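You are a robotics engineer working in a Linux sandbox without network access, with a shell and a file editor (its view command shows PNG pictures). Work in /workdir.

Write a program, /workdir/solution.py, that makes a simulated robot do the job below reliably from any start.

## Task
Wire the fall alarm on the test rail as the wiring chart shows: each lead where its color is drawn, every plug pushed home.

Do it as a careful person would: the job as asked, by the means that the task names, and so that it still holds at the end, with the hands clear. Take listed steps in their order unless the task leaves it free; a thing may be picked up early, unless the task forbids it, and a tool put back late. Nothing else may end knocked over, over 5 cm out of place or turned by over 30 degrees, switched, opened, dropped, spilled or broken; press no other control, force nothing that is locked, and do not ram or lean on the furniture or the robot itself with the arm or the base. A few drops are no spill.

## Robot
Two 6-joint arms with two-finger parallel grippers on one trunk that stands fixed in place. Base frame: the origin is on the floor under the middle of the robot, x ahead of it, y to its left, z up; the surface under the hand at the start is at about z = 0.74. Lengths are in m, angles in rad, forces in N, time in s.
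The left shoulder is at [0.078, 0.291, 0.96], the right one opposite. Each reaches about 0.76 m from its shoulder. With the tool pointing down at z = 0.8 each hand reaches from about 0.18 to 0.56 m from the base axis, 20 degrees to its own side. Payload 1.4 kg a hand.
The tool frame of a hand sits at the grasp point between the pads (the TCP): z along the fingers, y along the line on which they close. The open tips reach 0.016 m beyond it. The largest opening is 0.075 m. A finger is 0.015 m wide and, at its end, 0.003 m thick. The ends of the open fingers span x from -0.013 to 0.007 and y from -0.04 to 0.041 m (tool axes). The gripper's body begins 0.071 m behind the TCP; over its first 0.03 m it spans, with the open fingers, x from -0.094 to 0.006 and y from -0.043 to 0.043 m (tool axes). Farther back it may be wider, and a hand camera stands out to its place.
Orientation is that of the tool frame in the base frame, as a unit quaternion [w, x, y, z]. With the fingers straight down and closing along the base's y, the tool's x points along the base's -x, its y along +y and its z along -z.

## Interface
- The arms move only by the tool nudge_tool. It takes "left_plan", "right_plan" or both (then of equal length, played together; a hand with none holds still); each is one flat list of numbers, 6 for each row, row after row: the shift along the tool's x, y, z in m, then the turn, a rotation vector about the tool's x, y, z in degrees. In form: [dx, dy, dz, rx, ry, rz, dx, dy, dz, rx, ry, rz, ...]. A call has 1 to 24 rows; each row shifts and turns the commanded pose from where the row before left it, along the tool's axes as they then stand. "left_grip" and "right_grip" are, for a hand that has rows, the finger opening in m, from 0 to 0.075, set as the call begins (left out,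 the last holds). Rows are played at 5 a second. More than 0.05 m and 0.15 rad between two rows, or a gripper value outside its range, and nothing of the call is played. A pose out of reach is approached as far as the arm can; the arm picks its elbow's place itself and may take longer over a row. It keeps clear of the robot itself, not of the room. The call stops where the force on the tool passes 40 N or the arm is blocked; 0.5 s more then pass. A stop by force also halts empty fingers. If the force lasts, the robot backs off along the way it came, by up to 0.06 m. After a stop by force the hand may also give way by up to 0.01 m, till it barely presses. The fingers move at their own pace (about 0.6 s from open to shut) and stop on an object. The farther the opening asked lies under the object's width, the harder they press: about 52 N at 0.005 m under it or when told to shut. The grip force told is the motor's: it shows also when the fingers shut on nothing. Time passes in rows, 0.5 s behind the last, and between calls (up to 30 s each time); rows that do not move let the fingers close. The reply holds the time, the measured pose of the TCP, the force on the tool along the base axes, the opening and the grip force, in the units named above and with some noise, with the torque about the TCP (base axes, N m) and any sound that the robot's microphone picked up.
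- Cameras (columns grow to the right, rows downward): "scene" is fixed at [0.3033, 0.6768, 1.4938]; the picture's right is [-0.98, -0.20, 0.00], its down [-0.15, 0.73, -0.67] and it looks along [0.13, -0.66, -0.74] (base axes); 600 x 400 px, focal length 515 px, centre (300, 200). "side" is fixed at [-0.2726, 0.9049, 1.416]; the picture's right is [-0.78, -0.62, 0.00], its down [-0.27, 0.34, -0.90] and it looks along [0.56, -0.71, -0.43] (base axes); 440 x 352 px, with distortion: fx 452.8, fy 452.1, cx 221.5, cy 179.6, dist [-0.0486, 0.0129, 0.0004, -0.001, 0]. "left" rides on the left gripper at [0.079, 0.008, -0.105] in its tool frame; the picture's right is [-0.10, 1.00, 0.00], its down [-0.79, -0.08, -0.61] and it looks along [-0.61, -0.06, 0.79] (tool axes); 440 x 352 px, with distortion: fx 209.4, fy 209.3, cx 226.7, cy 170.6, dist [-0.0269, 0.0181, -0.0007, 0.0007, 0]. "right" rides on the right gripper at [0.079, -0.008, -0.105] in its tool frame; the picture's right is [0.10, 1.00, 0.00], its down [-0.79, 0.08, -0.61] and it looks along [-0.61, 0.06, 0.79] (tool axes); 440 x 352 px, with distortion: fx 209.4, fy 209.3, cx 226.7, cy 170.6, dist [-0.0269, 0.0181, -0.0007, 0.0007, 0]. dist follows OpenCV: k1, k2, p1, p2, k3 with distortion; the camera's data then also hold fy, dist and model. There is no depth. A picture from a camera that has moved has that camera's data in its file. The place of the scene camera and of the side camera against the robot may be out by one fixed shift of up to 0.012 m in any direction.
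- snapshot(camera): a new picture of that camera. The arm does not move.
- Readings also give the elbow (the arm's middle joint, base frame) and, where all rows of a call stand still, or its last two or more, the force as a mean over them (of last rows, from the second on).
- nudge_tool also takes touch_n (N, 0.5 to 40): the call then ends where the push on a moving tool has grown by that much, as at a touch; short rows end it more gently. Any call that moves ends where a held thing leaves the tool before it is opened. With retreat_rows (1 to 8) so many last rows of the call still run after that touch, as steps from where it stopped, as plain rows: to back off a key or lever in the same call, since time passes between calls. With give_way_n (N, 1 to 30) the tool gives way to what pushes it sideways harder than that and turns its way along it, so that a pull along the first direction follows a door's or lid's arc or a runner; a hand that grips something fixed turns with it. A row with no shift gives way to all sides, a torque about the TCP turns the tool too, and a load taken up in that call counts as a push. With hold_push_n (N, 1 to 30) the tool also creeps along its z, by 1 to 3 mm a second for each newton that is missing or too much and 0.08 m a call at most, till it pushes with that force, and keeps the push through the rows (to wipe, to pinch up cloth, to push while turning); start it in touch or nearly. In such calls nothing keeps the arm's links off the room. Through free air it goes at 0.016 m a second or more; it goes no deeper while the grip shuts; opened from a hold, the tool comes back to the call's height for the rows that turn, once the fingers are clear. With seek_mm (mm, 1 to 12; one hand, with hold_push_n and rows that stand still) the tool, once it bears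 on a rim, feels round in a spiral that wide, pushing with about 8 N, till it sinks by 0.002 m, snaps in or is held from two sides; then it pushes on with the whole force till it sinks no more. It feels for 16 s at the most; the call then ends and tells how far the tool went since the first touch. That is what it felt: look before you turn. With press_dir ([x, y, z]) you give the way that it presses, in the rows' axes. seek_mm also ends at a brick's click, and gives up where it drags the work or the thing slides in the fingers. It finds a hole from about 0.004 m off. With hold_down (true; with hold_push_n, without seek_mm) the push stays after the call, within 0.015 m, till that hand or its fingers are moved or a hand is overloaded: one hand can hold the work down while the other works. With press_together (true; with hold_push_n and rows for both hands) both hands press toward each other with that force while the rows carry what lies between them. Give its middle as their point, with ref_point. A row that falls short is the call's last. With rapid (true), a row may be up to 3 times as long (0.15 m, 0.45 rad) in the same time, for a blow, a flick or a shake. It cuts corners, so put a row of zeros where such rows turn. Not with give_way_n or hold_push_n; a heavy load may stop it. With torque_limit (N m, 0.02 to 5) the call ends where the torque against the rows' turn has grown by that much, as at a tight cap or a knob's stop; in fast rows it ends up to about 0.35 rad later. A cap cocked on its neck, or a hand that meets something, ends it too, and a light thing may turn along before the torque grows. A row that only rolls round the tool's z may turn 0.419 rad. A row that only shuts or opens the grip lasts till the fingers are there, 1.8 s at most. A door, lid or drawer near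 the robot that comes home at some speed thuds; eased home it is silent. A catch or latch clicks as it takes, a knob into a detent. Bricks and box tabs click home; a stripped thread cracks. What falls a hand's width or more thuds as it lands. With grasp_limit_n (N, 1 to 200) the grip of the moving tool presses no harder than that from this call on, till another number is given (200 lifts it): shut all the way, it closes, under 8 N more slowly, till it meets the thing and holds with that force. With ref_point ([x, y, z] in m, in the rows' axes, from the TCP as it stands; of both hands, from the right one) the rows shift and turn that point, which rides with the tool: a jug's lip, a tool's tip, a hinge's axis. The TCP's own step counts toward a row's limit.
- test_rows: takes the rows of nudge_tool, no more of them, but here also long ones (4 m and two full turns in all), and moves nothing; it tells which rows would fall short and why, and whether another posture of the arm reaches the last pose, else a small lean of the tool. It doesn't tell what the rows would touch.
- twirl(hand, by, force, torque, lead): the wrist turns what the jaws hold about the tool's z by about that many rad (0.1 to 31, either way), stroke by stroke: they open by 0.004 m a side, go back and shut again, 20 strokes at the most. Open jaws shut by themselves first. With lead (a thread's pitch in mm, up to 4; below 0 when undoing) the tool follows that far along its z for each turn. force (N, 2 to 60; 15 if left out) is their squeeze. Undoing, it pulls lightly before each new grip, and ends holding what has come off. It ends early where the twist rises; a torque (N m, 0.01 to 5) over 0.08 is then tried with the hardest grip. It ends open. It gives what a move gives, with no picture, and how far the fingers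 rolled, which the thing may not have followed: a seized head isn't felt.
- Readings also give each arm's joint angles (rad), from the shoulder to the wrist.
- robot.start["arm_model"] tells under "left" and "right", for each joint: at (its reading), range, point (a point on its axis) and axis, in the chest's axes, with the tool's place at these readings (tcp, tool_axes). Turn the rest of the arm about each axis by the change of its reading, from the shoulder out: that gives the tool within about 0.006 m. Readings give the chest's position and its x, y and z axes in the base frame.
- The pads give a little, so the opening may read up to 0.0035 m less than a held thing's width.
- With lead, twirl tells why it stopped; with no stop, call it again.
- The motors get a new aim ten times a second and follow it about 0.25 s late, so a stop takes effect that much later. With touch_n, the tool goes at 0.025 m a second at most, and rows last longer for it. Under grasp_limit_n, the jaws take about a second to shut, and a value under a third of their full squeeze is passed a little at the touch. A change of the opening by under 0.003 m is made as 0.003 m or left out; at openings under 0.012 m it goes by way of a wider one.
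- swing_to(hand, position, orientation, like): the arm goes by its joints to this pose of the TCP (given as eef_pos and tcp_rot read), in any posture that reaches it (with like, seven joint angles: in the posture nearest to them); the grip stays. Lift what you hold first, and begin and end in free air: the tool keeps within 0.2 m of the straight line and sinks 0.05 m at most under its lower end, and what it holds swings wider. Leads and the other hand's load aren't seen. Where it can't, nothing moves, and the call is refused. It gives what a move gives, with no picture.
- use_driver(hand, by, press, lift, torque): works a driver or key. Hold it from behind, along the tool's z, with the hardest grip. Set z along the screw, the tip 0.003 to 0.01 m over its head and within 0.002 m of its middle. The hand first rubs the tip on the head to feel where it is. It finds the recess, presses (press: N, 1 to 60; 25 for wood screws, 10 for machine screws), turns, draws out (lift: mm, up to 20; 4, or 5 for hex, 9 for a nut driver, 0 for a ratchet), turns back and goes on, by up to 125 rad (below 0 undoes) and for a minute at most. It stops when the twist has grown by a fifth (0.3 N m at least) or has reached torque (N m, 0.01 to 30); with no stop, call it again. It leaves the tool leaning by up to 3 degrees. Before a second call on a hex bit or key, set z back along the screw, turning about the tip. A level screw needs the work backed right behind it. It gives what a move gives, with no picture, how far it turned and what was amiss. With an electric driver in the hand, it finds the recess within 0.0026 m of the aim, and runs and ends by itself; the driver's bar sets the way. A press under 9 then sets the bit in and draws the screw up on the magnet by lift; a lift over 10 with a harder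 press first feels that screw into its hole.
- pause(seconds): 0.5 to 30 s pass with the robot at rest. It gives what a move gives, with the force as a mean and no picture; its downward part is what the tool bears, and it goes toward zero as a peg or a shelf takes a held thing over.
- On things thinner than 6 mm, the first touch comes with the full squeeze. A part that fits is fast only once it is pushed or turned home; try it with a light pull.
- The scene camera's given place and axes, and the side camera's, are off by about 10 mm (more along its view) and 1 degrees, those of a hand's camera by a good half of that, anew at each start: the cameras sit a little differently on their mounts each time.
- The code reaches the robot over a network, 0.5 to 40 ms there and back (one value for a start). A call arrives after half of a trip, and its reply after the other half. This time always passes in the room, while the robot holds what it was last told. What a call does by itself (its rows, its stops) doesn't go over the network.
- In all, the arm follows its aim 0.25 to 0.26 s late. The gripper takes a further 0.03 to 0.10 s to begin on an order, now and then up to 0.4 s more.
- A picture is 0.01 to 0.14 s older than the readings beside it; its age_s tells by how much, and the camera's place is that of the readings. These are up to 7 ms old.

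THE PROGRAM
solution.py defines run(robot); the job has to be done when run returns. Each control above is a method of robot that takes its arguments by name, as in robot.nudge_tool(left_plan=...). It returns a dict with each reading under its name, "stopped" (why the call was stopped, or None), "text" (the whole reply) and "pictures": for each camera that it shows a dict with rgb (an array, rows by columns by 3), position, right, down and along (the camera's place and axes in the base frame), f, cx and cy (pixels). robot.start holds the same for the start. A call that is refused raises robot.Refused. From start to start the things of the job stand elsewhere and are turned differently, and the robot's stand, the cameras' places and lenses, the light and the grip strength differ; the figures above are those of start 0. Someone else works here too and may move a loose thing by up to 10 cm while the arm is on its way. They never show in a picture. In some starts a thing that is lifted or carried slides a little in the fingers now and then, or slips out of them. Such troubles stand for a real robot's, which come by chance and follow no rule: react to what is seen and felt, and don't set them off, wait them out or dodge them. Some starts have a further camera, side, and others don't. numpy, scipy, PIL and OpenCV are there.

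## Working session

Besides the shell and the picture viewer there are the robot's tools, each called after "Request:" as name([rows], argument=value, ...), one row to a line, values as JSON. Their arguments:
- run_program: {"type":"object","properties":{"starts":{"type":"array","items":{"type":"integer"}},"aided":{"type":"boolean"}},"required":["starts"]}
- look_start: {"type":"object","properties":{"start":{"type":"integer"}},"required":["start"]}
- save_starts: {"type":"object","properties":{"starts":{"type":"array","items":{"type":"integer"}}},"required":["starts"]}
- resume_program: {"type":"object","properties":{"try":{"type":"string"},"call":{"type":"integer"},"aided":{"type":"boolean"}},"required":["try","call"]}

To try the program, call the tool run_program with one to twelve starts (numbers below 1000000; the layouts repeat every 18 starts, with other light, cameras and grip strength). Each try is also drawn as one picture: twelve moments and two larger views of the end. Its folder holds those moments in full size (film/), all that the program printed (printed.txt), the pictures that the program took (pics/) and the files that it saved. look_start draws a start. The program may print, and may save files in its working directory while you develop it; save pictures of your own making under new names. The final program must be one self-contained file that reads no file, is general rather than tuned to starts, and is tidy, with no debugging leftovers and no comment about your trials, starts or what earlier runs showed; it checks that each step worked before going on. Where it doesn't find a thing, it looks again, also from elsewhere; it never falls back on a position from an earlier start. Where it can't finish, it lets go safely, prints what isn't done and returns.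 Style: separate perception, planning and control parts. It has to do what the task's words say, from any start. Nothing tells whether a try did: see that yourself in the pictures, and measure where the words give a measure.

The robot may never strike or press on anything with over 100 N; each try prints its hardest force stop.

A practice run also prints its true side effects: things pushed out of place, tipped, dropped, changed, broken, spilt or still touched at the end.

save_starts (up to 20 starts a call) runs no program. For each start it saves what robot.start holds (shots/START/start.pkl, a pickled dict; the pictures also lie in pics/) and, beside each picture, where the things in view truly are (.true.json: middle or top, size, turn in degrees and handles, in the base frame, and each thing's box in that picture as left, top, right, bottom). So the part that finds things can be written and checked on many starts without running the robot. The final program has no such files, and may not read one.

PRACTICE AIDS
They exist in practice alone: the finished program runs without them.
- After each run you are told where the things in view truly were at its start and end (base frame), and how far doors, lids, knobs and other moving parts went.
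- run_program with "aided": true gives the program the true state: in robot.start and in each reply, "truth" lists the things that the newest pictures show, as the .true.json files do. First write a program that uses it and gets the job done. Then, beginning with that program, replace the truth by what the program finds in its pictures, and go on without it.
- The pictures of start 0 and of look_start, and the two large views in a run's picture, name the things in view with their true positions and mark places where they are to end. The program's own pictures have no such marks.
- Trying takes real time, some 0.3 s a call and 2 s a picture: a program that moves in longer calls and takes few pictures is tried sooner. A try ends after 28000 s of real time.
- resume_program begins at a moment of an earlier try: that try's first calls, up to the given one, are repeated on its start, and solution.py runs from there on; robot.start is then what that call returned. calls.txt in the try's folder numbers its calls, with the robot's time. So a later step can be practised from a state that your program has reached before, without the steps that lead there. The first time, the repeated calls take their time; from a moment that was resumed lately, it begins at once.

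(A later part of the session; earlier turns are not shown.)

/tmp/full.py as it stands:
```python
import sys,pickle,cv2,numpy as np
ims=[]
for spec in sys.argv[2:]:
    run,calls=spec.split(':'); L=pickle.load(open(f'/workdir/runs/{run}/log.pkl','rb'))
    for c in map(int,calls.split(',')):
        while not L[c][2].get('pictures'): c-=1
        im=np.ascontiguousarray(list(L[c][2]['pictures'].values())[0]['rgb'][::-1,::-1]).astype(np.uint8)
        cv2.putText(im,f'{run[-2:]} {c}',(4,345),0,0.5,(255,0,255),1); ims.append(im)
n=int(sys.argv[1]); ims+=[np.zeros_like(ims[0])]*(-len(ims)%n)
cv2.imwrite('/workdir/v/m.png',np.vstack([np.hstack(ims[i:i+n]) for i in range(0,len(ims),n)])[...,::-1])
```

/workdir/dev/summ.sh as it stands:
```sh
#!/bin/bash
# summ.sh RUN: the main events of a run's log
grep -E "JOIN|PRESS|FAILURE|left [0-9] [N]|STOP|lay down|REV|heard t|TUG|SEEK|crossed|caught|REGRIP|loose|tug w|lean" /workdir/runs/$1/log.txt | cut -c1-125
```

View /workdir/v/m.png

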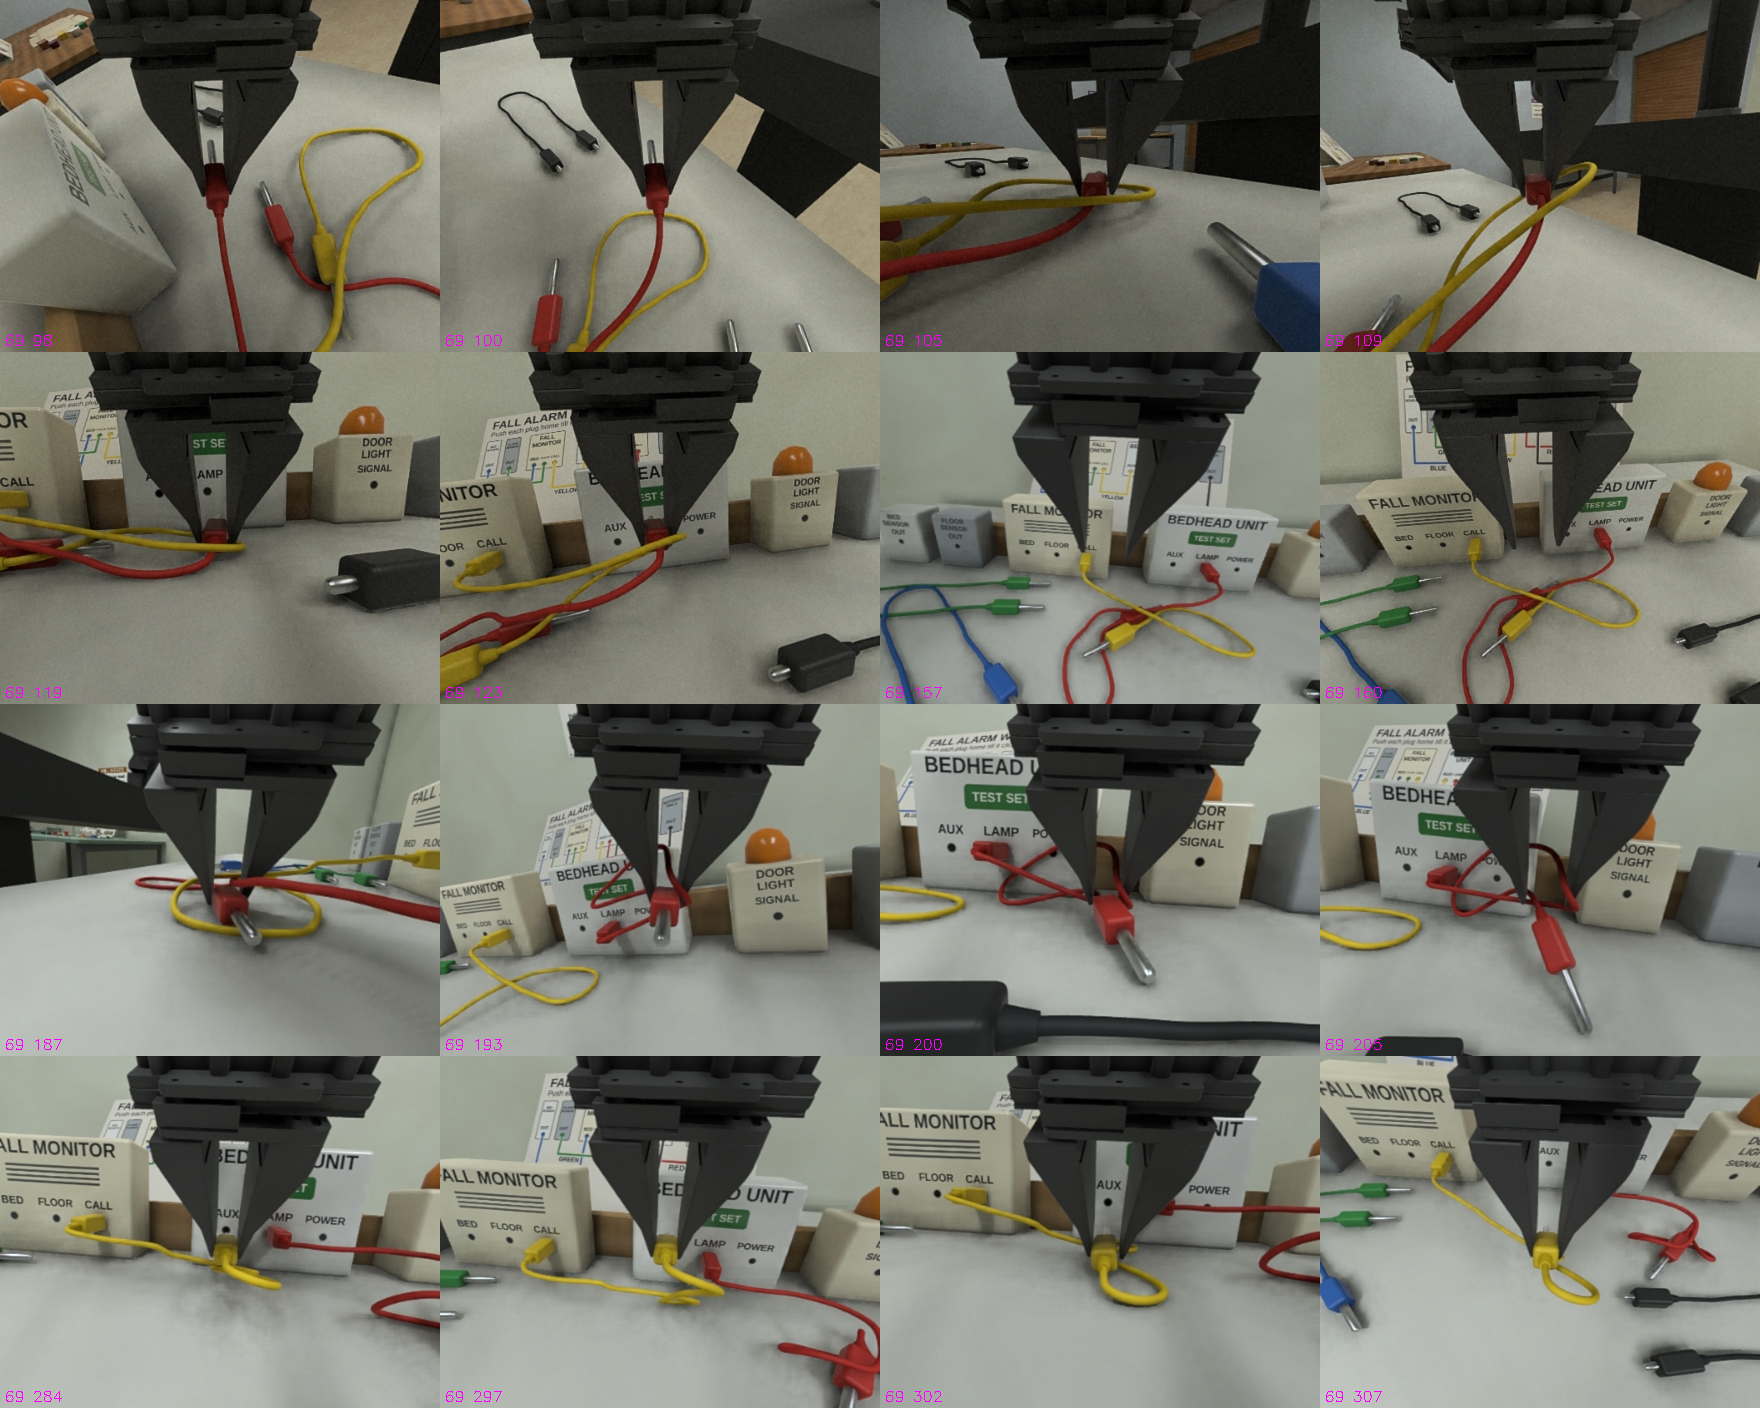

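```bash
cd /workdir; sed -n '/^30 JOIN/,/^86 /p' runs/023_start69/log.txt | grep -v "   look\|  push\|   at " | cut -c1-150; for r in 70 63; do echo == $r; dev/summ.sh 023_start$r; done
```

```text
30 JOIN red 6 [-59.4 -37.6 -32. ] -122 t=54
33    under ['blue', 'green', 'red', 'black']
33   PUT OFF
33    under ['blue', 'green', 'red', 'black']
33 JOIN yellow 4 [-218.5  -88.4  -32. ] 100 t=69
36    under ['blue', 'green', 'red', 'black']
36   over 4 [-217.8  -89.4  -32. ] 100 misfit 0.02 ('right', 40, 0, 0, 0.0)
39    free [-0.6  0.2 -0.6 -2.9 -9.9  1.6] misfit 0.04 flat 0.04
39    seen [-0.1  0.5  0.2  0.   0.   0.5] misfit 0.04
39    lying [-0.3 -0.2  0.2  0.1 -0.7 -0.3] misfit 0.18
41    lying [ 0.   1.1 -0.4  0.1 -1.1 -0.8] misfit 0.10
43    lying [-0.1  0.5  0.1 -0.1  0.   0.1] misfit 0.09
43    hand off [-1.2  2.8 -0.9]
44    closed 0.0142 [-3.8 -0.  16.6]
46    held [-0.2 -0.  -0.3 -0.4 -0.1 -0.1] misfit 0.12 width 0.0142
46    tail cover 0.99 of 132
49    held [ 0.1  0.1 -0.   0.5 -1.   0.3] misfit 0.18 width 0.0142
51    held [ 0.9 -0.  -0.2  0.4  0.5 -0.2] misfit 0.45 width 0.0142
54    held [ 0.  -0.1 -0.2 -0.3 -0.   0. ] misfit 0.27 width 0.0142
60    heard snap
62   left 4 snapped
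65    seated? gap -0.5 fill 0.94 range 0.41
65    socket 4 -0.0005
65    under ['blue', 'green', 'black']
65 JOIN red 6 [-56.4 -33.9 -31.9] -121 t=132
68    under ['blue', 'green', 'yellow', 'red', 'black']
68   PUT OFF
68    under ['blue', 'green', 'yellow', 'red', 'black']
68 JOIN yellow 5 [-113.3   16.8  -31.9] 53 t=143
71    under ['blue', 'green', 'red', 'black']
71   over 5 [-112.7   17.4  -31.9] 54 misfit 0.09 ('right', 40, 0, 0, 0.0)
73    free [-0.2 -0.  -0.9  6.4 -4.8  0.4] misfit 0.10 flat 0.09
73    seen [-0.5 -0.2 -0.7  0.   0.  -1. ] misfit 0.09
73    lying [-0.5 -0.1  0.3  1.1 -2.9  0.3] misfit 0.22
75    lying [-0.  -0.1 -0.9  0.5 -2.9  0.1] misfit 0.21
77    lying [-0.5 -2.4 -1.6  0.8  0.4  2.3] misfit 0.77
77    hand off [-0.1  0.6  0.5]
78    closed 0.0016 [-1.7 -0.  17.1]
81 FAILURE the fingers have missed the plug
81    under ['blue', 'green', 'red', 'black']
81 JOIN yellow 5 [-92.2  40.4 -31.9] 47 t=168
83    under ['blue', 'green', 'black']
83   PUT OFF
83    under ['blue', 'green', 'black']
83 JOIN red 6 [-58.5 -38.  -31.9] -122 t=174
== 70
24 JOIN green 1 [-24.8 177.9 -31.9] -101 t=42
27 JOIN red 6 [-55.7 -16.4 -32. ] -110 t=56
41   lay down at [-70.  -41.8 -32. ] 60
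49 FAILURE the plug has to be taken by the other hand
49 JOIN red 6 [-69.9 -56.1 -31.9] -15 t=97
53 JOIN green 1 [-24.4 178.3 -32. ] -101 t=109
67   REGRIP
67   lay down at [-70.   52.6 -32. ] -90
74    loose [-14.    0.    0.5] 43
96 JOIN red 6 [-69.6 -57.4 -31.9] -13 t=186
99 JOIN green 3 [-115.4   96.9  -31.9] -96 t=194
146 JOIN blue 2 [-210.1  141.7  -32. ] -113 t=284
148 JOIN red 6 [-69.  -60.4 -31.9] -1 t=287
203    caught
209 JOIN red 8 [-118.   -27.8  -31.8] -64 t=399
211 FAILURE the plug is no longer where it was
211 JOIN red 8 [-144.5  -88.6  -31.8] -79 t=403
225 FAILURE the fingers are held up
225 JOIN red 8 [-144.6  -90.1  -31.8] -79 t=423
227 TUG red (('right', 0, 0.0, 0, 0.0), array([307. , -59.7]), array([320.9,  19. ]))
232    tug width 0.0053
240 FAILURE the plug had to be drawn out by its lead
240 JOIN red 8 [-93.1 -29.4 -31.8] -45 t=458
270 JOIN yellow 5 [-213.3  -91.4  -31.8] 106 t=511
272 JOIN black 9 [-151.  -204.7  -31.8] 95 t=515
284    REVERSED
284   lay down at [-140.  -157.1  -31.8] 105
292 FAILURE the plug has to be taken in another grip
292 JOIN yellow 5 [-213.1  -95.5  -31.8] 104 t=553
294 FAILURE the plug is no longer where it was
294 JOIN black 7 [-141.9 -128.2  -31.8] -62 t=558
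296 JOIN yellow 4 [-226.6    9.8  -31.8] 123 t=562
330 JOIN yellow 5 [-150.3  -18.4  -31.8] 130 t=625
332 FAILURE the plug is no longer where it was
332 JOIN yellow 5 [-119.1   11.2  -31.8] 109 t=629
343    lean 19.0
349 FAILURE the fingers have missed the plug
349 JOIN blue 2 [-211.2  140.6  -31.8] -112 t=655
353 JOIN yellow 5 [-126.6   66.2  -31.8] 126 t=666
385 JOIN black 7 [-111.8  -67.2  -31.8] 77 t=729
387 JOIN blue 2 [-210.6  141.2  -31.8] -113 t=732
436 JOIN blue 0 [-164.4  122.5  -31.8] -112 t=823
438 FAILURE the plug is no longer where it was
438 JOIN blue 0 [-135.9   83.5  -31.8] -101 t=826
470 JOIN black 7 [-121.7  -76.5  -31.8] -20 t=882
483 FAILURE the fingers are held up
483 JOIN black 7 [-122.   -76.1  -31.8] -19 t=902
485 TUG black (('right', 0, 0.0, 0, 0.0), array([300.7, -55.5]), array([286.8,  23.3]))
490    tug width 0.0034
498 FAILURE the plug had to be drawn out by its lead
498 JOIN black 7 [-124.3   16.2  -31.8] -22 t=934
528 JOIN black 9 [-123.2  -76.1  -31.8] -26 t=982
== 63
24 JOIN green 1 [-37.8 186.5 -31.9] -80 t=44
53 JOIN black 7 [ -46.  -240.9  -31.8] 84 t=107
84 JOIN black 9 [ -97.3 -236.8  -31.9] 84 t=162
86 FAILURE the plug is no longer where it was
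86 JOIN black 9 [ -52.7 -191.6  -31.9] -42 t=166
99 FAILURE the fingers are held up
99 JOIN black 9 [ -52.7 -191.4  -31.9] -42 t=183
101 TUG black (('right', 0, 0.0, 180, 0.0), array([ 426.1, -165.8]), array([ 350.9, -138.5]))
105    STOP right stopped in row 1 (right hand): the held thing left the tool; the comma [-1.  -1.2  6. ]
105    tug width 0.0019
112 FAILURE the plug had to be drawn out by its lead
112 JOIN red 8 [-57.7   1.4 -31.9] -61 t=208
126 FAILURE the fingers are held up
126 JOIN red 8 [-101.   -19.4  -31.9] -64 t=230
128 JOIN green 3 [-98.5 209.8 -31.9] -36 t=235
155 JOIN black 9 [ -38.7 -168.2  -31.9] -33 t=286
158 JOIN red 8 [-101.1  -21.9  -31.9] -61 t=295
220 JOIN red 6 [-72.3  -7.7 -31.9] -67 t=412
222 TUG red (('right', 0, 0.0, 0, 0.0), array([ 417.1, -108.4]), array([ 355.8, -159.9]))
226    tug width 0.0033
233 FAILURE the plug had to be drawn out by its lead
233 JOIN red 6 [-131.6  -91.2  -31.9] 51 t=437
262 JOIN black 9 [ -26.2 -162.8  -31.9] 12 t=488
266 FAILURE the plug does not lie as it seemed to
266 JOIN black 9 [ -34.  -164.   -31.9] 155 t=495
270 FAILURE the plug does not lie as it seemed to
270 JOIN black 9 [ -35.2 -164.2  -31.9] 156 t=503
272 TUG black (('right', 20, 0.0, 180, 0.0), array([ 454.2, -181.7]), array([ 374.2, -181.7]))
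276    tug width 0.0033
283 FAILURE the plug had to be drawn out by its lead
304 JOIN black 9 [ -31.1 -156.6  -31.9] -14 t=563
331    STOP right stopped in row 16 (right hand): the arm was blocked; the commanded pos [-1.6 14.5  1.1]
413   lay down at [ -50.  -410.5  -31.9] 0
420 FAILURE the plug does not find its socket
420 JOIN black 9 [ -50.  -410.5  -31.9] 0 t=758
422 FAILURE the plug is no longer where it was
422 JOIN black 9 [ -17.1 -443.9  -31.9] -50 t=761
449   REGRIP
449   lay down at [ -50.  -350.8  -31.9] 0
456    loose [-2.  -1.  -0.5] 31
462   REGRIP
462   lay down at [ -70.  -357.9  -31.9] 0
469    loose [-7.   1.  -0.5] 50
492   REGRIP
492   lay down at [ -50.  -350.3  -31.9] 0
499    loose [-4.  -2.  -0.5] 28
505   lay down at [ -70.  -355.5  -31.9] 0
512 FAILURE the plug does not stay right in the fingers
512 JOIN black 9 [ -69.4 -357.9  -31.9] -1 t=903
526   REGRIP
526   lay down at [ -70.  -352.5  -31.9] 0
533    loose [ 4.  -1.  -0.5] 7
572 JOIN yellow 5 [-230.6  -72.7  -31.9] 82 t=1004
600 JOIN yellow 4 [-188.5  -66.2  -31.9] 79 t=1055
602 FAILURE the plug is no longer where it was
602 JOIN yellow 4 [-152.6   -9.5  -31.9] 106 t=1058
633 JOIN blue 2 [-235.5   52.3  -31.9] -63 t=1112
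677 JOIN blue 0 [-206.1   19.5  -31.9] -80 t=1191
718 JOIN black 7 [-168.9 -192.9  -31.8] 67 t=1265
```

```bash
cd /workdir; sed -n '330,536p' src/p2_perception.py
```

```text
            values, _ = fit(lambda v: difference(guess, camera(v)) / 0.002, mean, mean, covariance, outlier=99)
        for _ in range(3):
            marks = measure_marks(view, guess, hidden)
            if len(marks) < 3:
                return False
            values, narrowed = fit(lambda v: mark_errors(view, camera(v), marks), values, mean, covariance, 4)
            before, guess = guess, camera(values)
            if np.abs(mark_errors(view, guess, marks) - mark_errors(view, before, marks)).max() < 4:
                break
        if np.percentile(np.abs(mark_errors(view, guess, marks)), 75) > 2.5 or (search and len(marks) < 8):
            return False
        gain = self.covariance[:, share] @ np.linalg.inv(covariance)
        self.state = self.state + gain @ (values - mean)
        self.covariance = self.covariance - gain @ (covariance - narrowed) @ gain.T
        view.marks = marks
        self.settle(view)
        return True


# ---- the plugs -----------------------------------------------------------------------

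@dataclass(eq=False)
class Plug:
    colour: str
    pose: np.ndarray
    misfit: float = 0.0     # share of the outline's area that the picture contradicts
    range: float = 0.0      # distance from the camera that saw it; a grazing view counts as a far one


def viewing_range(view, frame):
    sight = view.pose[:3, 3] - frame[:3, 3]
    return sight @ sight / max(sight[2], 0.01)


def plug_coverage(view, colour, frame, pixels, blur):
    """How much of each pixel a plug's colour covers; a pin that points at the camera hides some of it."""
    drawn = view.coverage(plug_parts(), frame, pixels, blur)
    sight = place(inverse(frame), view.pose[:3, 3])
    if sight[0] > 0.4 * np.linalg.norm(sight):
        return drawn * (1 - view.coverage([pin_part(colour)], frame, pixels, blur))
    return drawn


def moved(frame, free, amounts):
    """A frame after a step in some of its six freedoms."""
    six = np.zeros(6)
    six[free] = amounts
    return frame @ step(six)


def fit_plug(views, plug, spread, blurs=(2.0, 0.9)):
    """Move a plug's shape onto its colour in the pictures; spread tells how far each of its six freedoms may go."""
    colour, free = plug.colour, np.flatnonzero(spread)
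    masks, x = [view.veiled(colour) for view in views], np.zeros(len(free))
    for blur in blurs:
        areas = [view.shadow(plug_parts(), moved(plug.pose, free, x), int(2 * blur) + 1) for view in views]
        if all((area & ~mask).sum() < max(20, 0.4 * area.sum()) for area, mask in zip(areas, masks)):
            return Plug(colour, plug.pose, 9.0)
        pixels = [pixels_of(area & ~mask) for area, mask in zip(areas, masks)]
        seen = [cv2.GaussianBlur(view.cover(colour), (0, 0), max(0.8 * blur - 0.7, 0.01))[area & ~mask]
                for view, area, mask in zip(views, areas, masks)]

        def drawn(x):
            return [plug_coverage(view, colour, moved(plug.pose, free, x), own, blur) for view, own in zip(views, pixels)]

        x, _ = fit(lambda x: (np.concatenate(drawn(x)) - np.concatenate(seen)) / 0.3,
                   x, np.zeros(len(free)), np.diag(np.asarray(spread)[free] ** 2), 5)
    misfit = max(((model - image) ** 2).sum() / max(model.sum(), 30) for model, image in zip(drawn(x), seen))
    frame = moved(plug.pose, free, x)
    return Plug(colour, frame, misfit, viewing_range(views[-1], frame))


LYING_Z = TABLE_Z + BODY_WIDTH / 2
TABLE_CELL = 0.002
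TABLE_GRID = np.stack(np.meshgrid(np.arange(0.17, 0.58, TABLE_CELL), np.arange(-0.6, 0.6, TABLE_CELL), [LYING_Z],
                                  indexing="ij"), -1)[:, :, 0]


def find_lying_plugs(view, colour, rail):
    """The plugs of this colour that the view shows on the table in front of the rail."""
    cover, seen = view.sample(view.cover(colour) * ~view.hidden, TABLE_GRID)
    solid = (cover > 0.5) & seen & (place(inverse(rail), TABLE_GRID)[..., 0] < -0.002)
    depth = cv2.distanceTransform(solid.astype(np.uint8), cv2.DIST_L2, 5) * TABLE_CELL
    depth = cv2.GaussianBlur(depth, (0, 0), 1.5)
    plugs = []
    for _ in range(5):
        cell = np.unravel_index(depth.argmax(), depth.shape)
        if depth[cell] < 0.004:
            break
        plug = fit_lying_plug(view, colour, TABLE_GRID[cell])
        depth[np.linalg.norm(TABLE_GRID - TABLE_GRID[cell], axis=-1) < 0.012] = 0
        if is_plausible(view, plug, rail) and all(distance(other.pose, plug.pose) > 0.012 for other in plugs):
            plugs.append(plug)
            covered = view.shadow(plug_parts(), plug.pose, 1).astype(np.uint8)
            depth[view.sample(covered, TABLE_GRID)[0] > 0] = 0
    return plugs


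def is_plausible(view, plug, rail):
    """Whether a plug fits well, shows whole and lies before the units. A black one must have light table around it."""
    body = place(plug.pose, plug_parts()[0])
    if plug.misfit > 0.2 or not view.inside(view.project(body), 2).all():
        return False
    if plug.colour != "black":
        return place(inverse(rail), body)[:, 0].max() < 0.012
    inner, outer = (view.shadow(plug_parts(), plug.pose, grow) for grow in (2, 7))
    around = outer & ~inner & ~view.hidden
    return (place(inverse(rail), body)[:, 0].max() < 0.001 and around.sum() > 20
            and np.percentile(view.balanced()[around].max(1), 25) > 0.5)


def fit_lying_plug(view, colour, position):
    """The best plug near a place on the table, whichever way it points."""
    flat = [0.01, 0.01, 0, 0, 0, 0.5]
    guesses = [shift(*position) @ spin(z=angle) for angle in range(0, 180, 20)]
    near = view.shadow([corners([-0.02, -0.02, -0.008], [0.02, 0.02, 0.008])], guesses[0]) & ~view.veiled(colour)
    pixels, seen = pixels_of(near), view.cover(colour)[near]
    if len(pixels) < 20:
        return Plug(colour, guesses[0], 9.0)
    guesses.sort(key=lambda g: ((view.coverage(plug_parts()[:1], g, pixels, 1.5) - seen) ** 2).sum())
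    best = min((fit_plug([view], Plug(colour, guess), flat) for guess in guesses[:2]), key=lambda p: p.misfit)
    other = fit_plug([view], Plug(colour, best.pose @ spin(z=180)), flat, blurs=(0.9,))
    return max((best, other), key=lambda plug: tail_evidence(view, plug) - 5 * plug.misfit)


def tail_evidence(view, plug):
    """How much more of the lead's colour shows behind a plug than before it (-1 to 1)."""
    along = BODY_LENGTH / 2 + np.arange(0.004, 0.0161, 0.002)
    veiled, shares = view.veiled(plug.colour).astype(np.uint8), []
    for side in (-1, 1):
        points = place(plug.pose, np.c_[side * along, 0 * along, 0 * along])[None]
        cover, seen = view.sample(view.cover(plug.colour), points)
        shares.append(np.where(seen & (view.sample(veiled, points)[0] == 0), cover, 0.5).mean())
    return shares[0] - shares[1]


GLARE, GLARE_SPREAD = 0.3, 0.17     # how many pixels the bright ground eats into a plug's outline


def outline_samples(view, frame):
    """Points along the outline of a plug's body (plug frame) and the outward direction of each in the picture."""
    body = plug_parts()[0]
    pixels = view.project(place(frame, body))
    hull = cv2.convexHull(pixels.astype(np.float32), returnPoints=False)[:, 0]
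    starts, edges = body[hull], np.roll(body[hull], -1, 0) - body[hull]
    runs = np.roll(pixels[hull], -1, 0) - pixels[hull]
    lengths = np.maximum(np.hypot(*runs.T), 1e-9)
    ends = np.cumsum(lengths)
    along = np.arange(0, ends[-1], 1.0)
    index = np.searchsorted(ends, along, "right")
    share = 1 - (ends[index] - along) / lengths[index]
    return starts[index] + edges[index] * share[:, None], (runs[:, ::-1] * [1, -1] / lengths[:, None])[index]


def find_edges(view, frame, hidden, reach):
    """Along a plug's outline: its points, their outward directions, the nearest edges, and how many points show."""
    points, normals = outline_samples(view, frame)
    offsets = np.arange(-reach - 1, reach + 1.01, 0.125)
    lines = (view.project(place(frame, points))[:, None] + normals[:, None] * offsets[:, None]).astype(np.float32)
    profiles = cv2.remap(view.whiteness(), lines[..., 0], lines[..., 1], cv2.INTER_CUBIC)
    covered = cv2.remap(hidden.astype(np.uint8), lines[..., 0], lines[..., 1], cv2.INTER_NEAREST) > 0
    covered |= ~view.inside(lines)
    rises = (profiles[:, 16:] - profiles[:, :-16]) * ~(covered[:, 16:] | covered[:, :-16])
    best = (rises * np.exp(-0.3 * (offsets[8:-8] / reach) ** 2)).argmax(1)
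    rows, middle = np.arange(len(points)), len(offsets) // 2
    shown = ~covered[:, middle - 8:middle + 9].any(1)
    found = shown & (rises[rows, best] > 0.1) & (best > 0) & (best < rises.shape[1] - 1)
    return points[found], normals[found], lines[rows, best + 8][found], shown.sum()


def fit_edges(view, plug, spread, reaches=(5, 2.5, 1.5)):
    """Move a near plug's outline onto the edges in a picture; unlike colours, these show in shade and gloss."""
    hidden, x = view.gripper_mask(0), np.zeros(7)
    for reach in reaches:
        points, normals, edges, shown = find_edges(view, plug.pose @ step(x[:6]), hidden, reach)
        if len(points) < 8:
            return Plug(plug.colour, plug.pose, 9.0)

        def errors(x):
            return ((view.project(place(plug.pose @ step(x[:6]), points)) - edges) * normals).sum(1) - GLARE - x[6]

        x, _ = fit(lambda x: errors(x) / 0.5, x, np.zeros(7), np.diag(np.r_[spread, GLARE_SPREAD] ** 2),
                   outlier=0.5 * reach)
    frame = plug.pose @ step(x[:6])
    return Plug(plug.colour, frame, 1 - (np.abs(errors(x)) < 0.8).sum() / shown, viewing_range(view, frame))


def refine(view, plug):
    """A plug's pose, corrected by a near view where that shows it well."""
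    seen = fit_edges(view, plug, [0.0015, 0.003, 0.0015, 0.03, 0.02, 0.1])
    log("   lying", difference(plug.pose, seen.pose) * S, "misfit %.2f" % seen.misfit)  #DBG
    return seen if seen.misfit < 0.6 else plug


def fit_resting(views, plug):
    """A plug's pose from a view from above and one from its end. It lies flat, unless its lead clearly holds it up."""
    blurs = (4, 2, 0.9)
    flat = fit_plug(views, plug, [0.004, 0.003, 0.0005, 0, 0, 0.1], blurs)
    free = fit_plug(views, plug, [0.004, 0.003, 0.005, 0.15, 0.2, 0.1], blurs)
    height = free.pose[2, 3] - LYING_Z
    log("   free", difference(plug.pose, free.pose) * S, "misfit %.2f flat %.2f" % (free.misfit, flat.misfit))  #DBG
    if height < 0.003 or (height < 0.009 and free.misfit > flat.misfit - 0.025):
        return flat
    steepest = (height - 0.002) / (BODY_LENGTH / 2)
    pitch = -np.arcsin(free.pose[2, 0])
    level = spin(y=np.degrees(np.clip(pitch, -steepest, steepest) - pitch))
    return Plug(plug.colour, shift(0, 0, -0.002) @ free.pose @ level, free.misfit)
```

```bash
cd /workdir; sed -n '/^148 JOIN/,/^209 /p' runs/023_start70/log.txt | grep -v "   look\|lying\|under" | cut -c1-130 | tail -n +7; echo; sed -n '/^387 JOIN/,/^436 /p' runs/023_start70/log.txt | grep -v "   look\|lying\|under" | cut -c1-130 | tail -n +7
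```

```text
159    hand off [3.5 1.2 1.2]
160    closed 0.0143 [ 1.2 -0.  15.1]
162    held [ 0.1  0.1  1.4 -0.2 18.   0.1] misfit 0.07 width 0.0143
162    tail cover 0.99 of 130
164    held [-0.5 -0.1 -0.1  0.1 -0.3 -0.1] misfit 0.05 width 0.0143
165    at -18 [-17.4   3.2   5.4   0.3  -0.7   0.1]
166    held [-0.6 -0.2 -0.1  0.  -0.2 -0. ] misfit 0.21 width 0.0140
167    at -0.014 [-11.3   0.5   3.5  -0.2  -0.9   0.2] [-1.4 -0.2  0.8]
168    at -0.011 [-13.   -0.4  -1.8  -0.   -0.4  -0.2] [-0.8 -0.1  1.2]
169    held [-0.5  0.3  0.  -0.3 -0.3  0.1] misfit 0.02 width 0.0140
170    at -0.008 [-8.9  0.4  0.3  0.8 -0.8 -0.1] [-1.5 -0.5  1.3]
171    at 0.006 [ 3.5  0.6 -1.5  1.7 -0.6  0.6] [-2.8 -0.8  1.2]
172    push 8 3 [10.4  1.7 -5.9 -0.   1.2  0.5] room 28.8
173    push 4 0 [ -2.5  -0.5 -10.   -0.5   2.    0.3] room 41.7
175    way out 0.07 40
178    held [-0.5 -0.   0.   0.1 -0.2  0. ] misfit 0.05 width 0.0140
179    at -18 [-18.3   2.    1.4   0.   -0.1   0.2]
180    held [-0.7  0.  -0.   0.1 -0.1 -0.1] misfit 0.10 width 0.0140
181    at -0.014 [-15.    1.1   0.4   0.7  -0.1   0.6] [-1.4 -0.4  1.4]
182    at -0.011 [-14.4   0.1   0.4   0.8  -0.1   0.5] [-1.3  0.1  0.7]
183    held [-0.5 -0.1 -0.1 -0.1 -0.2  0.1] misfit 0.02 width 0.0140
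184    at -0.008 [-8.  -0.2  1.5  1.2 -0.7 -0. ] [-1.4 -0.6  0.8]
185    at -0.006 [-7.2 -0.3  0.3  1.7 -0.3  0.4] [-1.5  0.1  1.1]
186    at 0.006 [ 1.5  1.3 -2.3  1.5 -0.3  0.6] [-4.2 -0.2  1.8]
187    push 8 3 [ 8.4  1.8 -5.8  0.4  1.   0.1] room 29.2
188    push 4 0 [ -5.3  -1.4 -10.   -0.1   2.1   0.1] room 42.8
190    way out 0.07 40
193    held [-0.2 -0.   0.   0.1 -0.1 -0. ] misfit 0.07 width 0.0140
194    at -18 [-17.3   1.4   1.    0.1  -0.3  -0.1]
195    held [-0.1  0.  -0.  -0.  -0.  -0. ] misfit 0.05 width 0.0140
196    at -0.014 [-15.    2.7   2.5   0.7  -0.6   0.3] [-1.2  0.   1.1]
197    at -0.011 [-12.3   0.   -0.1   1.8   0.3   0.9] [-0.7  0.1  0.9]
198    held [-0.3  0.1  0.  -0.   0.  -0.1] misfit 0.12 width 0.0140
199    at -0.008 [-12.2   0.3  -0.1   2.9   0.4   0.3] [-0.6  0.1  0.8]
200    at -0.006 [-7.8 -1.2 -0.9  2.2  0.2  0.4] [-1.2 -0.1  1.2]
201    at -0.005 [-6.4 -0.3  0.5  2.3 -0.   0.4] [-1.2 -0.5  0.9]
202    at 0.006 [ 1.2  0.4 -4.2  1.6  0.2  0.9] [-3.3 -0.9  1.1]
203    push 8 3 [ 8.2  1.8 -5.4  0.2  0.9  0.5] room 28.8
203    caught
204    heard snap
204    push 20 6 [27.5  2.4  0.9  0.9 -1.2 -0.2] room 9.3
205    push 17 6 [30.2  1.1 -0.2 -0.1 -0.4 -0.1] room 6.6
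206   left 6 snapped

400    held [ 0.6 -0.1  0.1  0.1 -0.9  0. ] misfit 0.44 width 0.0140
400    tail cover 0.99 of 132
403    held [-0.2 -0.   0.2 -0.5 -0.2 -0.2] misfit 0.23 width 0.0140
404    at -18 [-17.7  -0.3   0.6   0.    0.1   0.2]
405    held [ 0.5  0.1 -0.5  0.6  0.4  0.2] misfit 0.45 width 0.0140
406    at -0.014 [-15.6  -0.5   0.8   0.9   0.3   0.1] [-1.4  1.1  0.8]
407    at -0.011 [-10.3  -2.5   1.5   0.8  -0.8  -0.4] [-1.1  0.7  0.7]
408    held [ 0.2 -0.  -0.  -0.3  0.3  0. ] misfit 0.28 width 0.0140
409    at -0.008 [-9.5 -1.5  1.2  0.4 -0.5 -0.2] [-1.5  0.3  0.8]
410    at -0.006 [-7.5 -0.2  1.8  0.3 -0.8  0.1] [-1.   0.1  0.8]
411    at -0.005 [-6.9 -0.3  2.   0.2 -0.9  0.2] [-0.7 -0.   1. ]
412    at -0.004 [-7.7  0.5 -0.6  0.5 -0.7  0.2] [-0.8  0.6  0.8]
413    at 0.006 [ 0.8  0.5 -4.6  1.2 -0.4 -0. ] [-2.7  0.   1.1]
414    push 8 3 [ -0.9   2.3 -12.1   0.7   2.1  -0.7] room 28.4
416    way out 0.07 40
419    held [ 0.4 -0.1 -0.2 -0.   0.4 -0.1] misfit 0.17 width 0.0140
420    at -18 [-17.5  -1.    1.2  -0.1  -0.1  -0.1]
421    held [-0.1  0.   0.   0.1  0.1 -0. ] misfit 0.30 width 0.0140
422    at -0.014 [-17.6  -1.8   0.   -0.6   0.4  -0.5] [-0.1 -0.4  1.1]
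423    at -0.011 [-12.2  -1.2   0.8  -1.4  -0.5  -0.2] [-0.3 -0.7  1.3]
424    held [-0.1  0.   0.   0.1  0.   0. ] misfit 0.28 width 0.0140
425    at -0.008 [-12.    0.2  -0.   -1.7  -0.2  -0.1] [-0.1 -0.4  0.9]
426    at -0.006 [-12.    0.1  -0.3  -1.7  -0.1  -0.2] [-0.3 -0.7  1.2]
427    at -0.005 [-8.3  0.7 -0.4 -2.1 -0.8  0.1] [-0.5 -0.3  1.3]
428    at -0.004 [-7.   0.3  0.3 -2.1 -1.  -0. ] [-0.5 -0.5  1.1]
429    at 0.006 [ 1.5  0.1 -1.6 -1.4 -0.9 -0.5] [-4.7  1.9  3.1]
430    push 8 3 [16.7 -0.  -0.1 -0.3 -1.1  0.4] room 25.1
431    heard snap
431    push 20 6 [29.4 -0.1 -0.2 -0.2 -0.9  0.4] room 13.1
432    push 17 6 [30.8  2.  -0.4  0.2 -0.   0.6] room 10.5
433   left 2 snapped
```

```bash
cd /workdir; sed -n '/^304 JOIN/,/^420 /p' runs/023_start63/log.txt | grep -v "   look\|lying\|under" | cut -c1-130
```

```text
304 JOIN black 9 [ -31.1 -156.6  -31.9] -14 t=563
307   over 9 [ -38.1 -155.9  -31.9] -7 misfit 0.15 ('right', 40, 6, 0, 0.0)
309    free [-2.  -1.3  4.3 -1.  -1.7 -1. ] misfit 0.16 flat 0.14
309    seen [ 0.2 -1.1  2.7  0.   0.  -0.9] misfit 0.14
313    hand off [0.4 0.8 4.2]
315    closed 0.0141 [-4.   0.  15.9]
315    way out 0.07 40
318    held [-0.2  0.1  0.5  0.1 -1.2 -0.1] misfit 0.23 width 0.0141
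318    tail cover 1.00 of 92
320    held [-2.9  0.3  1.7  0.  -2.5  0.1] misfit 0.45 width 0.0141
321    at -18 [-23.3  14.5   9.5   2.1  -0.1   2.3]
322    held [-0.2 -0.3 -0.2  0.4 -0.3  0. ] misfit 0.35 width 0.0141
323    at -0.014 [-14.8  10.1   0.6   2.9   0.4   1.5] [-4.  15.2  0.3]
324    at -0.011 [-14.1   6.2   1.2   2.1   0.4   0.9] [-3.3 14.4  0.3]
325    held [-0.1  0.   0.  -0.  -0.2 -0. ] misfit 0.43 width 0.0141
326    at -0.008 [-11.    4.5  -0.5   2.2   0.3   0.5] [-4.1 16.5  0.5]
327    at -0.006 [-10.4   4.3  -0.8   2.1   0.4   0.4] [-3.9 15.7  0.6]
328    at -0.005 [-10.2   3.9  -0.6   2.1   0.3   0.4] [-3.7 16.2  0.9]
329    at -0.004 [-7.7  3.5 -3.9 -0.2  0.9 -0.1] [-4.7 16.3  1.1]
330    at 0.0033333333333333335 [-3.9  3.5 -5.  -0.4  1.2  0.4] [-6.4 18.5  2.1]
331    STOP right stopped in row 16 (right hand): the arm was blocked; the commanded pos [-1.6 14.5  1.1]
331    push 8 3 [ -4.9  18.1 -12.7   0.8   3.    2.8] room 14.5
333    way out 0.07 40
336    held [-0.1 -0.   0.1 -0.2 -0.1  0.1] misfit 0.45 width 0.0141
337    at -18 [-21.9  10.3   0.8   1.4   0.5   2.1]
338    held [-0.   0.1 -0.  -0.1 -0.1 -0. ] misfit 0.43 width 0.0141
339    at -0.014 [-18.1   8.7  -1.    1.5  -0.4   1.3] [-1.   9.   0.8]
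340    at -0.011 [-13.2   8.1  -0.9  -0.7  -0.8   1. ] [-1.4  8.9  0.8]
341    held [ 0.  -0.1 -0.  -0.  -0.1  0. ] misfit 0.43 width 0.0141
342    at -0.008 [-12.4   7.3  -1.3  -1.5  -0.8   0.8] [-1.6 10.2  1.2]
343    at -0.006 [-11.3   6.   -2.   -2.4  -0.8   0.5] [-1.6 10.8  1.3]
344    at -0.005 [-8.3  5.1 -0.5 -2.9 -1.5  0.4] [-1.6 11.9  1. ]
345    at -0.004 [-7.   4.6 -0.7 -3.6 -1.6  0.2] [-1.8 12.2  1.4]
346    at 0.0033333333333333335 [-4.3  4.5 -2.7 -2.5  1.8  0.2] [-4.9 12.7  1.2]
347    push 8 3 [-4.3  5.2 -3.8 -1.5  2.3 -0.2] room 17.4
349    way out 0.07 40
352    held [ 0.7 -0.  -0.7  0.2  1.3 -0. ] misfit 0.33 width 0.0141
353    at -18 [-22.4   2.3   4.    0.8   0.6   1.7]
354    held [ 1.   0.  -0.5 -0.1  0.6 -0. ] misfit 0.31 width 0.0141
355    at -0.014 [-16.8   2.1  -3.    1.7   0.3   0.7] [-1.1 12.8  0.9]
356    at -0.011 [-14.    1.5  -1.9   1.7  -0.5   0.8] [-1.  13.3  0.8]
357    held [ 0.5 -0.  -0.2  0.1  0.4 -0.1] misfit 0.33 width 0.0141
358    at -0.008 [-11.6   1.4  -1.5   2.   -0.5   0.6] [-1.4 13.1  0.8]
359    at -0.006 [-10.2   1.1  -0.6   2.2  -0.9   0.2] [-0.9 13.2  0.3]
360    at -0.005 [-9.   1.3  0.3  2.3 -1.3  0.4] [-0.9 13.3  0.6]
361    at -0.004 [-9.1  1.1  0.3  2.4 -1.3  0.3] [-0.7 13.6  0.8]
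362    at 0.0033333333333333335 [-2.5  1.2 -4.  -3.  -1.1  1.2] [-2.6 13.1  1.5]
363    push 8 3 [-2.2  1.9 -7.3  0.2  2.2  0.7] room 19.6
365    way out 0.07 40
368    held [ 0.4  0.  -0.2  0.1  0.3  0. ] misfit 0.28 width 0.0141
369    at -18 [-23.    0.5   1.7   0.8   0.9   1.9]
370    held [ 0.6  0.  -0.1 -0.1 -0.6  0. ] misfit 0.33 width 0.0141
371    at -0.014 [-18.6  -0.1  -1.7   2.   -0.4   0. ] [-1.9 13.   0.9]
372    at -0.011 [-17.5  -0.1  -1.9   2.   -0.7   0.1] [-1.8 13.5  1. ]
373    held [ 0.5  0.1 -0.2  0.   0.4  0. ] misfit 0.33 width 0.0141
374    at -0.008 [-15.7  -0.1  -1.9   1.9  -0.6   0.2] [-2.1 13.9  1. ]
375    at -0.006 [-8.6  0.2 -1.8 -0.7 -1.3  0.1] [-3.  12.5  0.9]
376    at -0.005 [-6.8  0.7 -1.2 -1.2 -1.7  0.5] [-3.4 12.2  0.8]
377    at -0.004 [-5.8  0.5 -1.2 -1.2 -1.9  0.5] [-3.4 12.4  1.1]
378    at 0.0033333333333333335 [-1.2  0.2 -4.  -4.7 -1.6 -0.2] [-4.3 12.   1.1]
379    push 8 3 [-0.3  0.1 -2.1 -1.3  2.6  0.2] room 20.3
381    way out 0.07 40
384    held [ 0.1 -0.1 -0.   0.   0.2 -0.1] misfit 0.32 width 0.0141
385    at -18 [-21.5  -4.8   2.9   0.    0.7   0.7]
386    held [ 0.1 -0.1  0.1 -0.1 -0.9  0. ] misfit 0.30 width 0.0141
387    at -0.014 [-18.6  -5.   -1.4   0.6  -0.6  -0.2] [-1.1 11.8  0.7]
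388    at -0.011 [-12.4  -3.8  -0.4  -1.2  -1.4  -0.3] [-2.1  9.9  0.8]
389    held [-0.5 -0.1  0.6 -0.3 -1.4  0. ] misfit 0.31 width 0.0141
390    at -0.008 [-11.   -3.8  -1.9  -3.5  -2.4  -0.7] [-2.6  9.6  1.1]
391    at -0.006 [-6.6 -3.2  3.4 -3.4 -0.7 -0.5] [-3.   9.4 -0.3]
392    at -0.005 [-4.2 -3.1  3.2 -4.  -0.6 -0.5] [-3.7  9.2 -0.1]
393    at -0.004 [-4.  -2.7  0.3 -3.9 -0.1 -0.5] [-3.6  9.3  0.5]
394    at 0.0033333333333333335 [-1.6 -2.3 -2.8 -4.3  0.5 -0.5] [-4.7  8.9  1.1]
395    push 8 3 [-1.3  0.  -4.1 -1.2  1.6  0.2] room 19.2
397    way out 0.07 40
400    held [ 0.9  0.3 -0.8  0.4  0.6  0. ] misfit 0.28 width 0.0141
401    at -18 [-20.    0.5   3.4   0.4   0.5   0.7]
402    held [ 0.2 -0.1  0.1 -0.1  0.2 -0. ] misfit 0.28 width 0.0141
403    at -0.014 [-16.4   0.1  -1.    0.7   0.1   0.2] [-1.2  8.5  0.7]
404    at -0.011 [-14.6  -0.5  -0.6   0.6  -0.3   0.2] [-1.3  8.4  0.6]
405    held [-2.5 -0.   1.3 -0.2 -1.4  0. ] misfit 0.29 width 0.0141
406    at -0.008 [-8.7  0.1  2.4  1.8 -0.4  0.2] [-3.1  9.3  0.1]
407    at -0.006 [-6.6 -0.5 -1.2  2.  -0.1  0.2] [-3.3  9.2  0.2]
408    at -0.005 [-5.7 -0.5 -0.4  2.  -0.1  0.2] [-3.9  9.2  0.3]
409    at 0.0033333333333333335 [-2.7 -0.1 -1.9  2.4  0.3  0. ] [-4.2  7.8  1.2]
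410    push 8 3 [-2.2 -2.4 -7.5 -0.5  2.2  0.7] room 16.6
412    way out 0.07 40
413   lay down at [ -50.  -410.5  -31.9] 0
415    held [ 0.1  0.  -0.   0.  -0.9  0.1] misfit 0.32 width 0.0141
418    heard pop
```

```bash
cd /workdir; python3 /tmp/full.py 4 023_start63:84,86,90,95,112,265,307,318,322,420,422,446 023_start70:211,222,274,284
```

```text
(no output)
```

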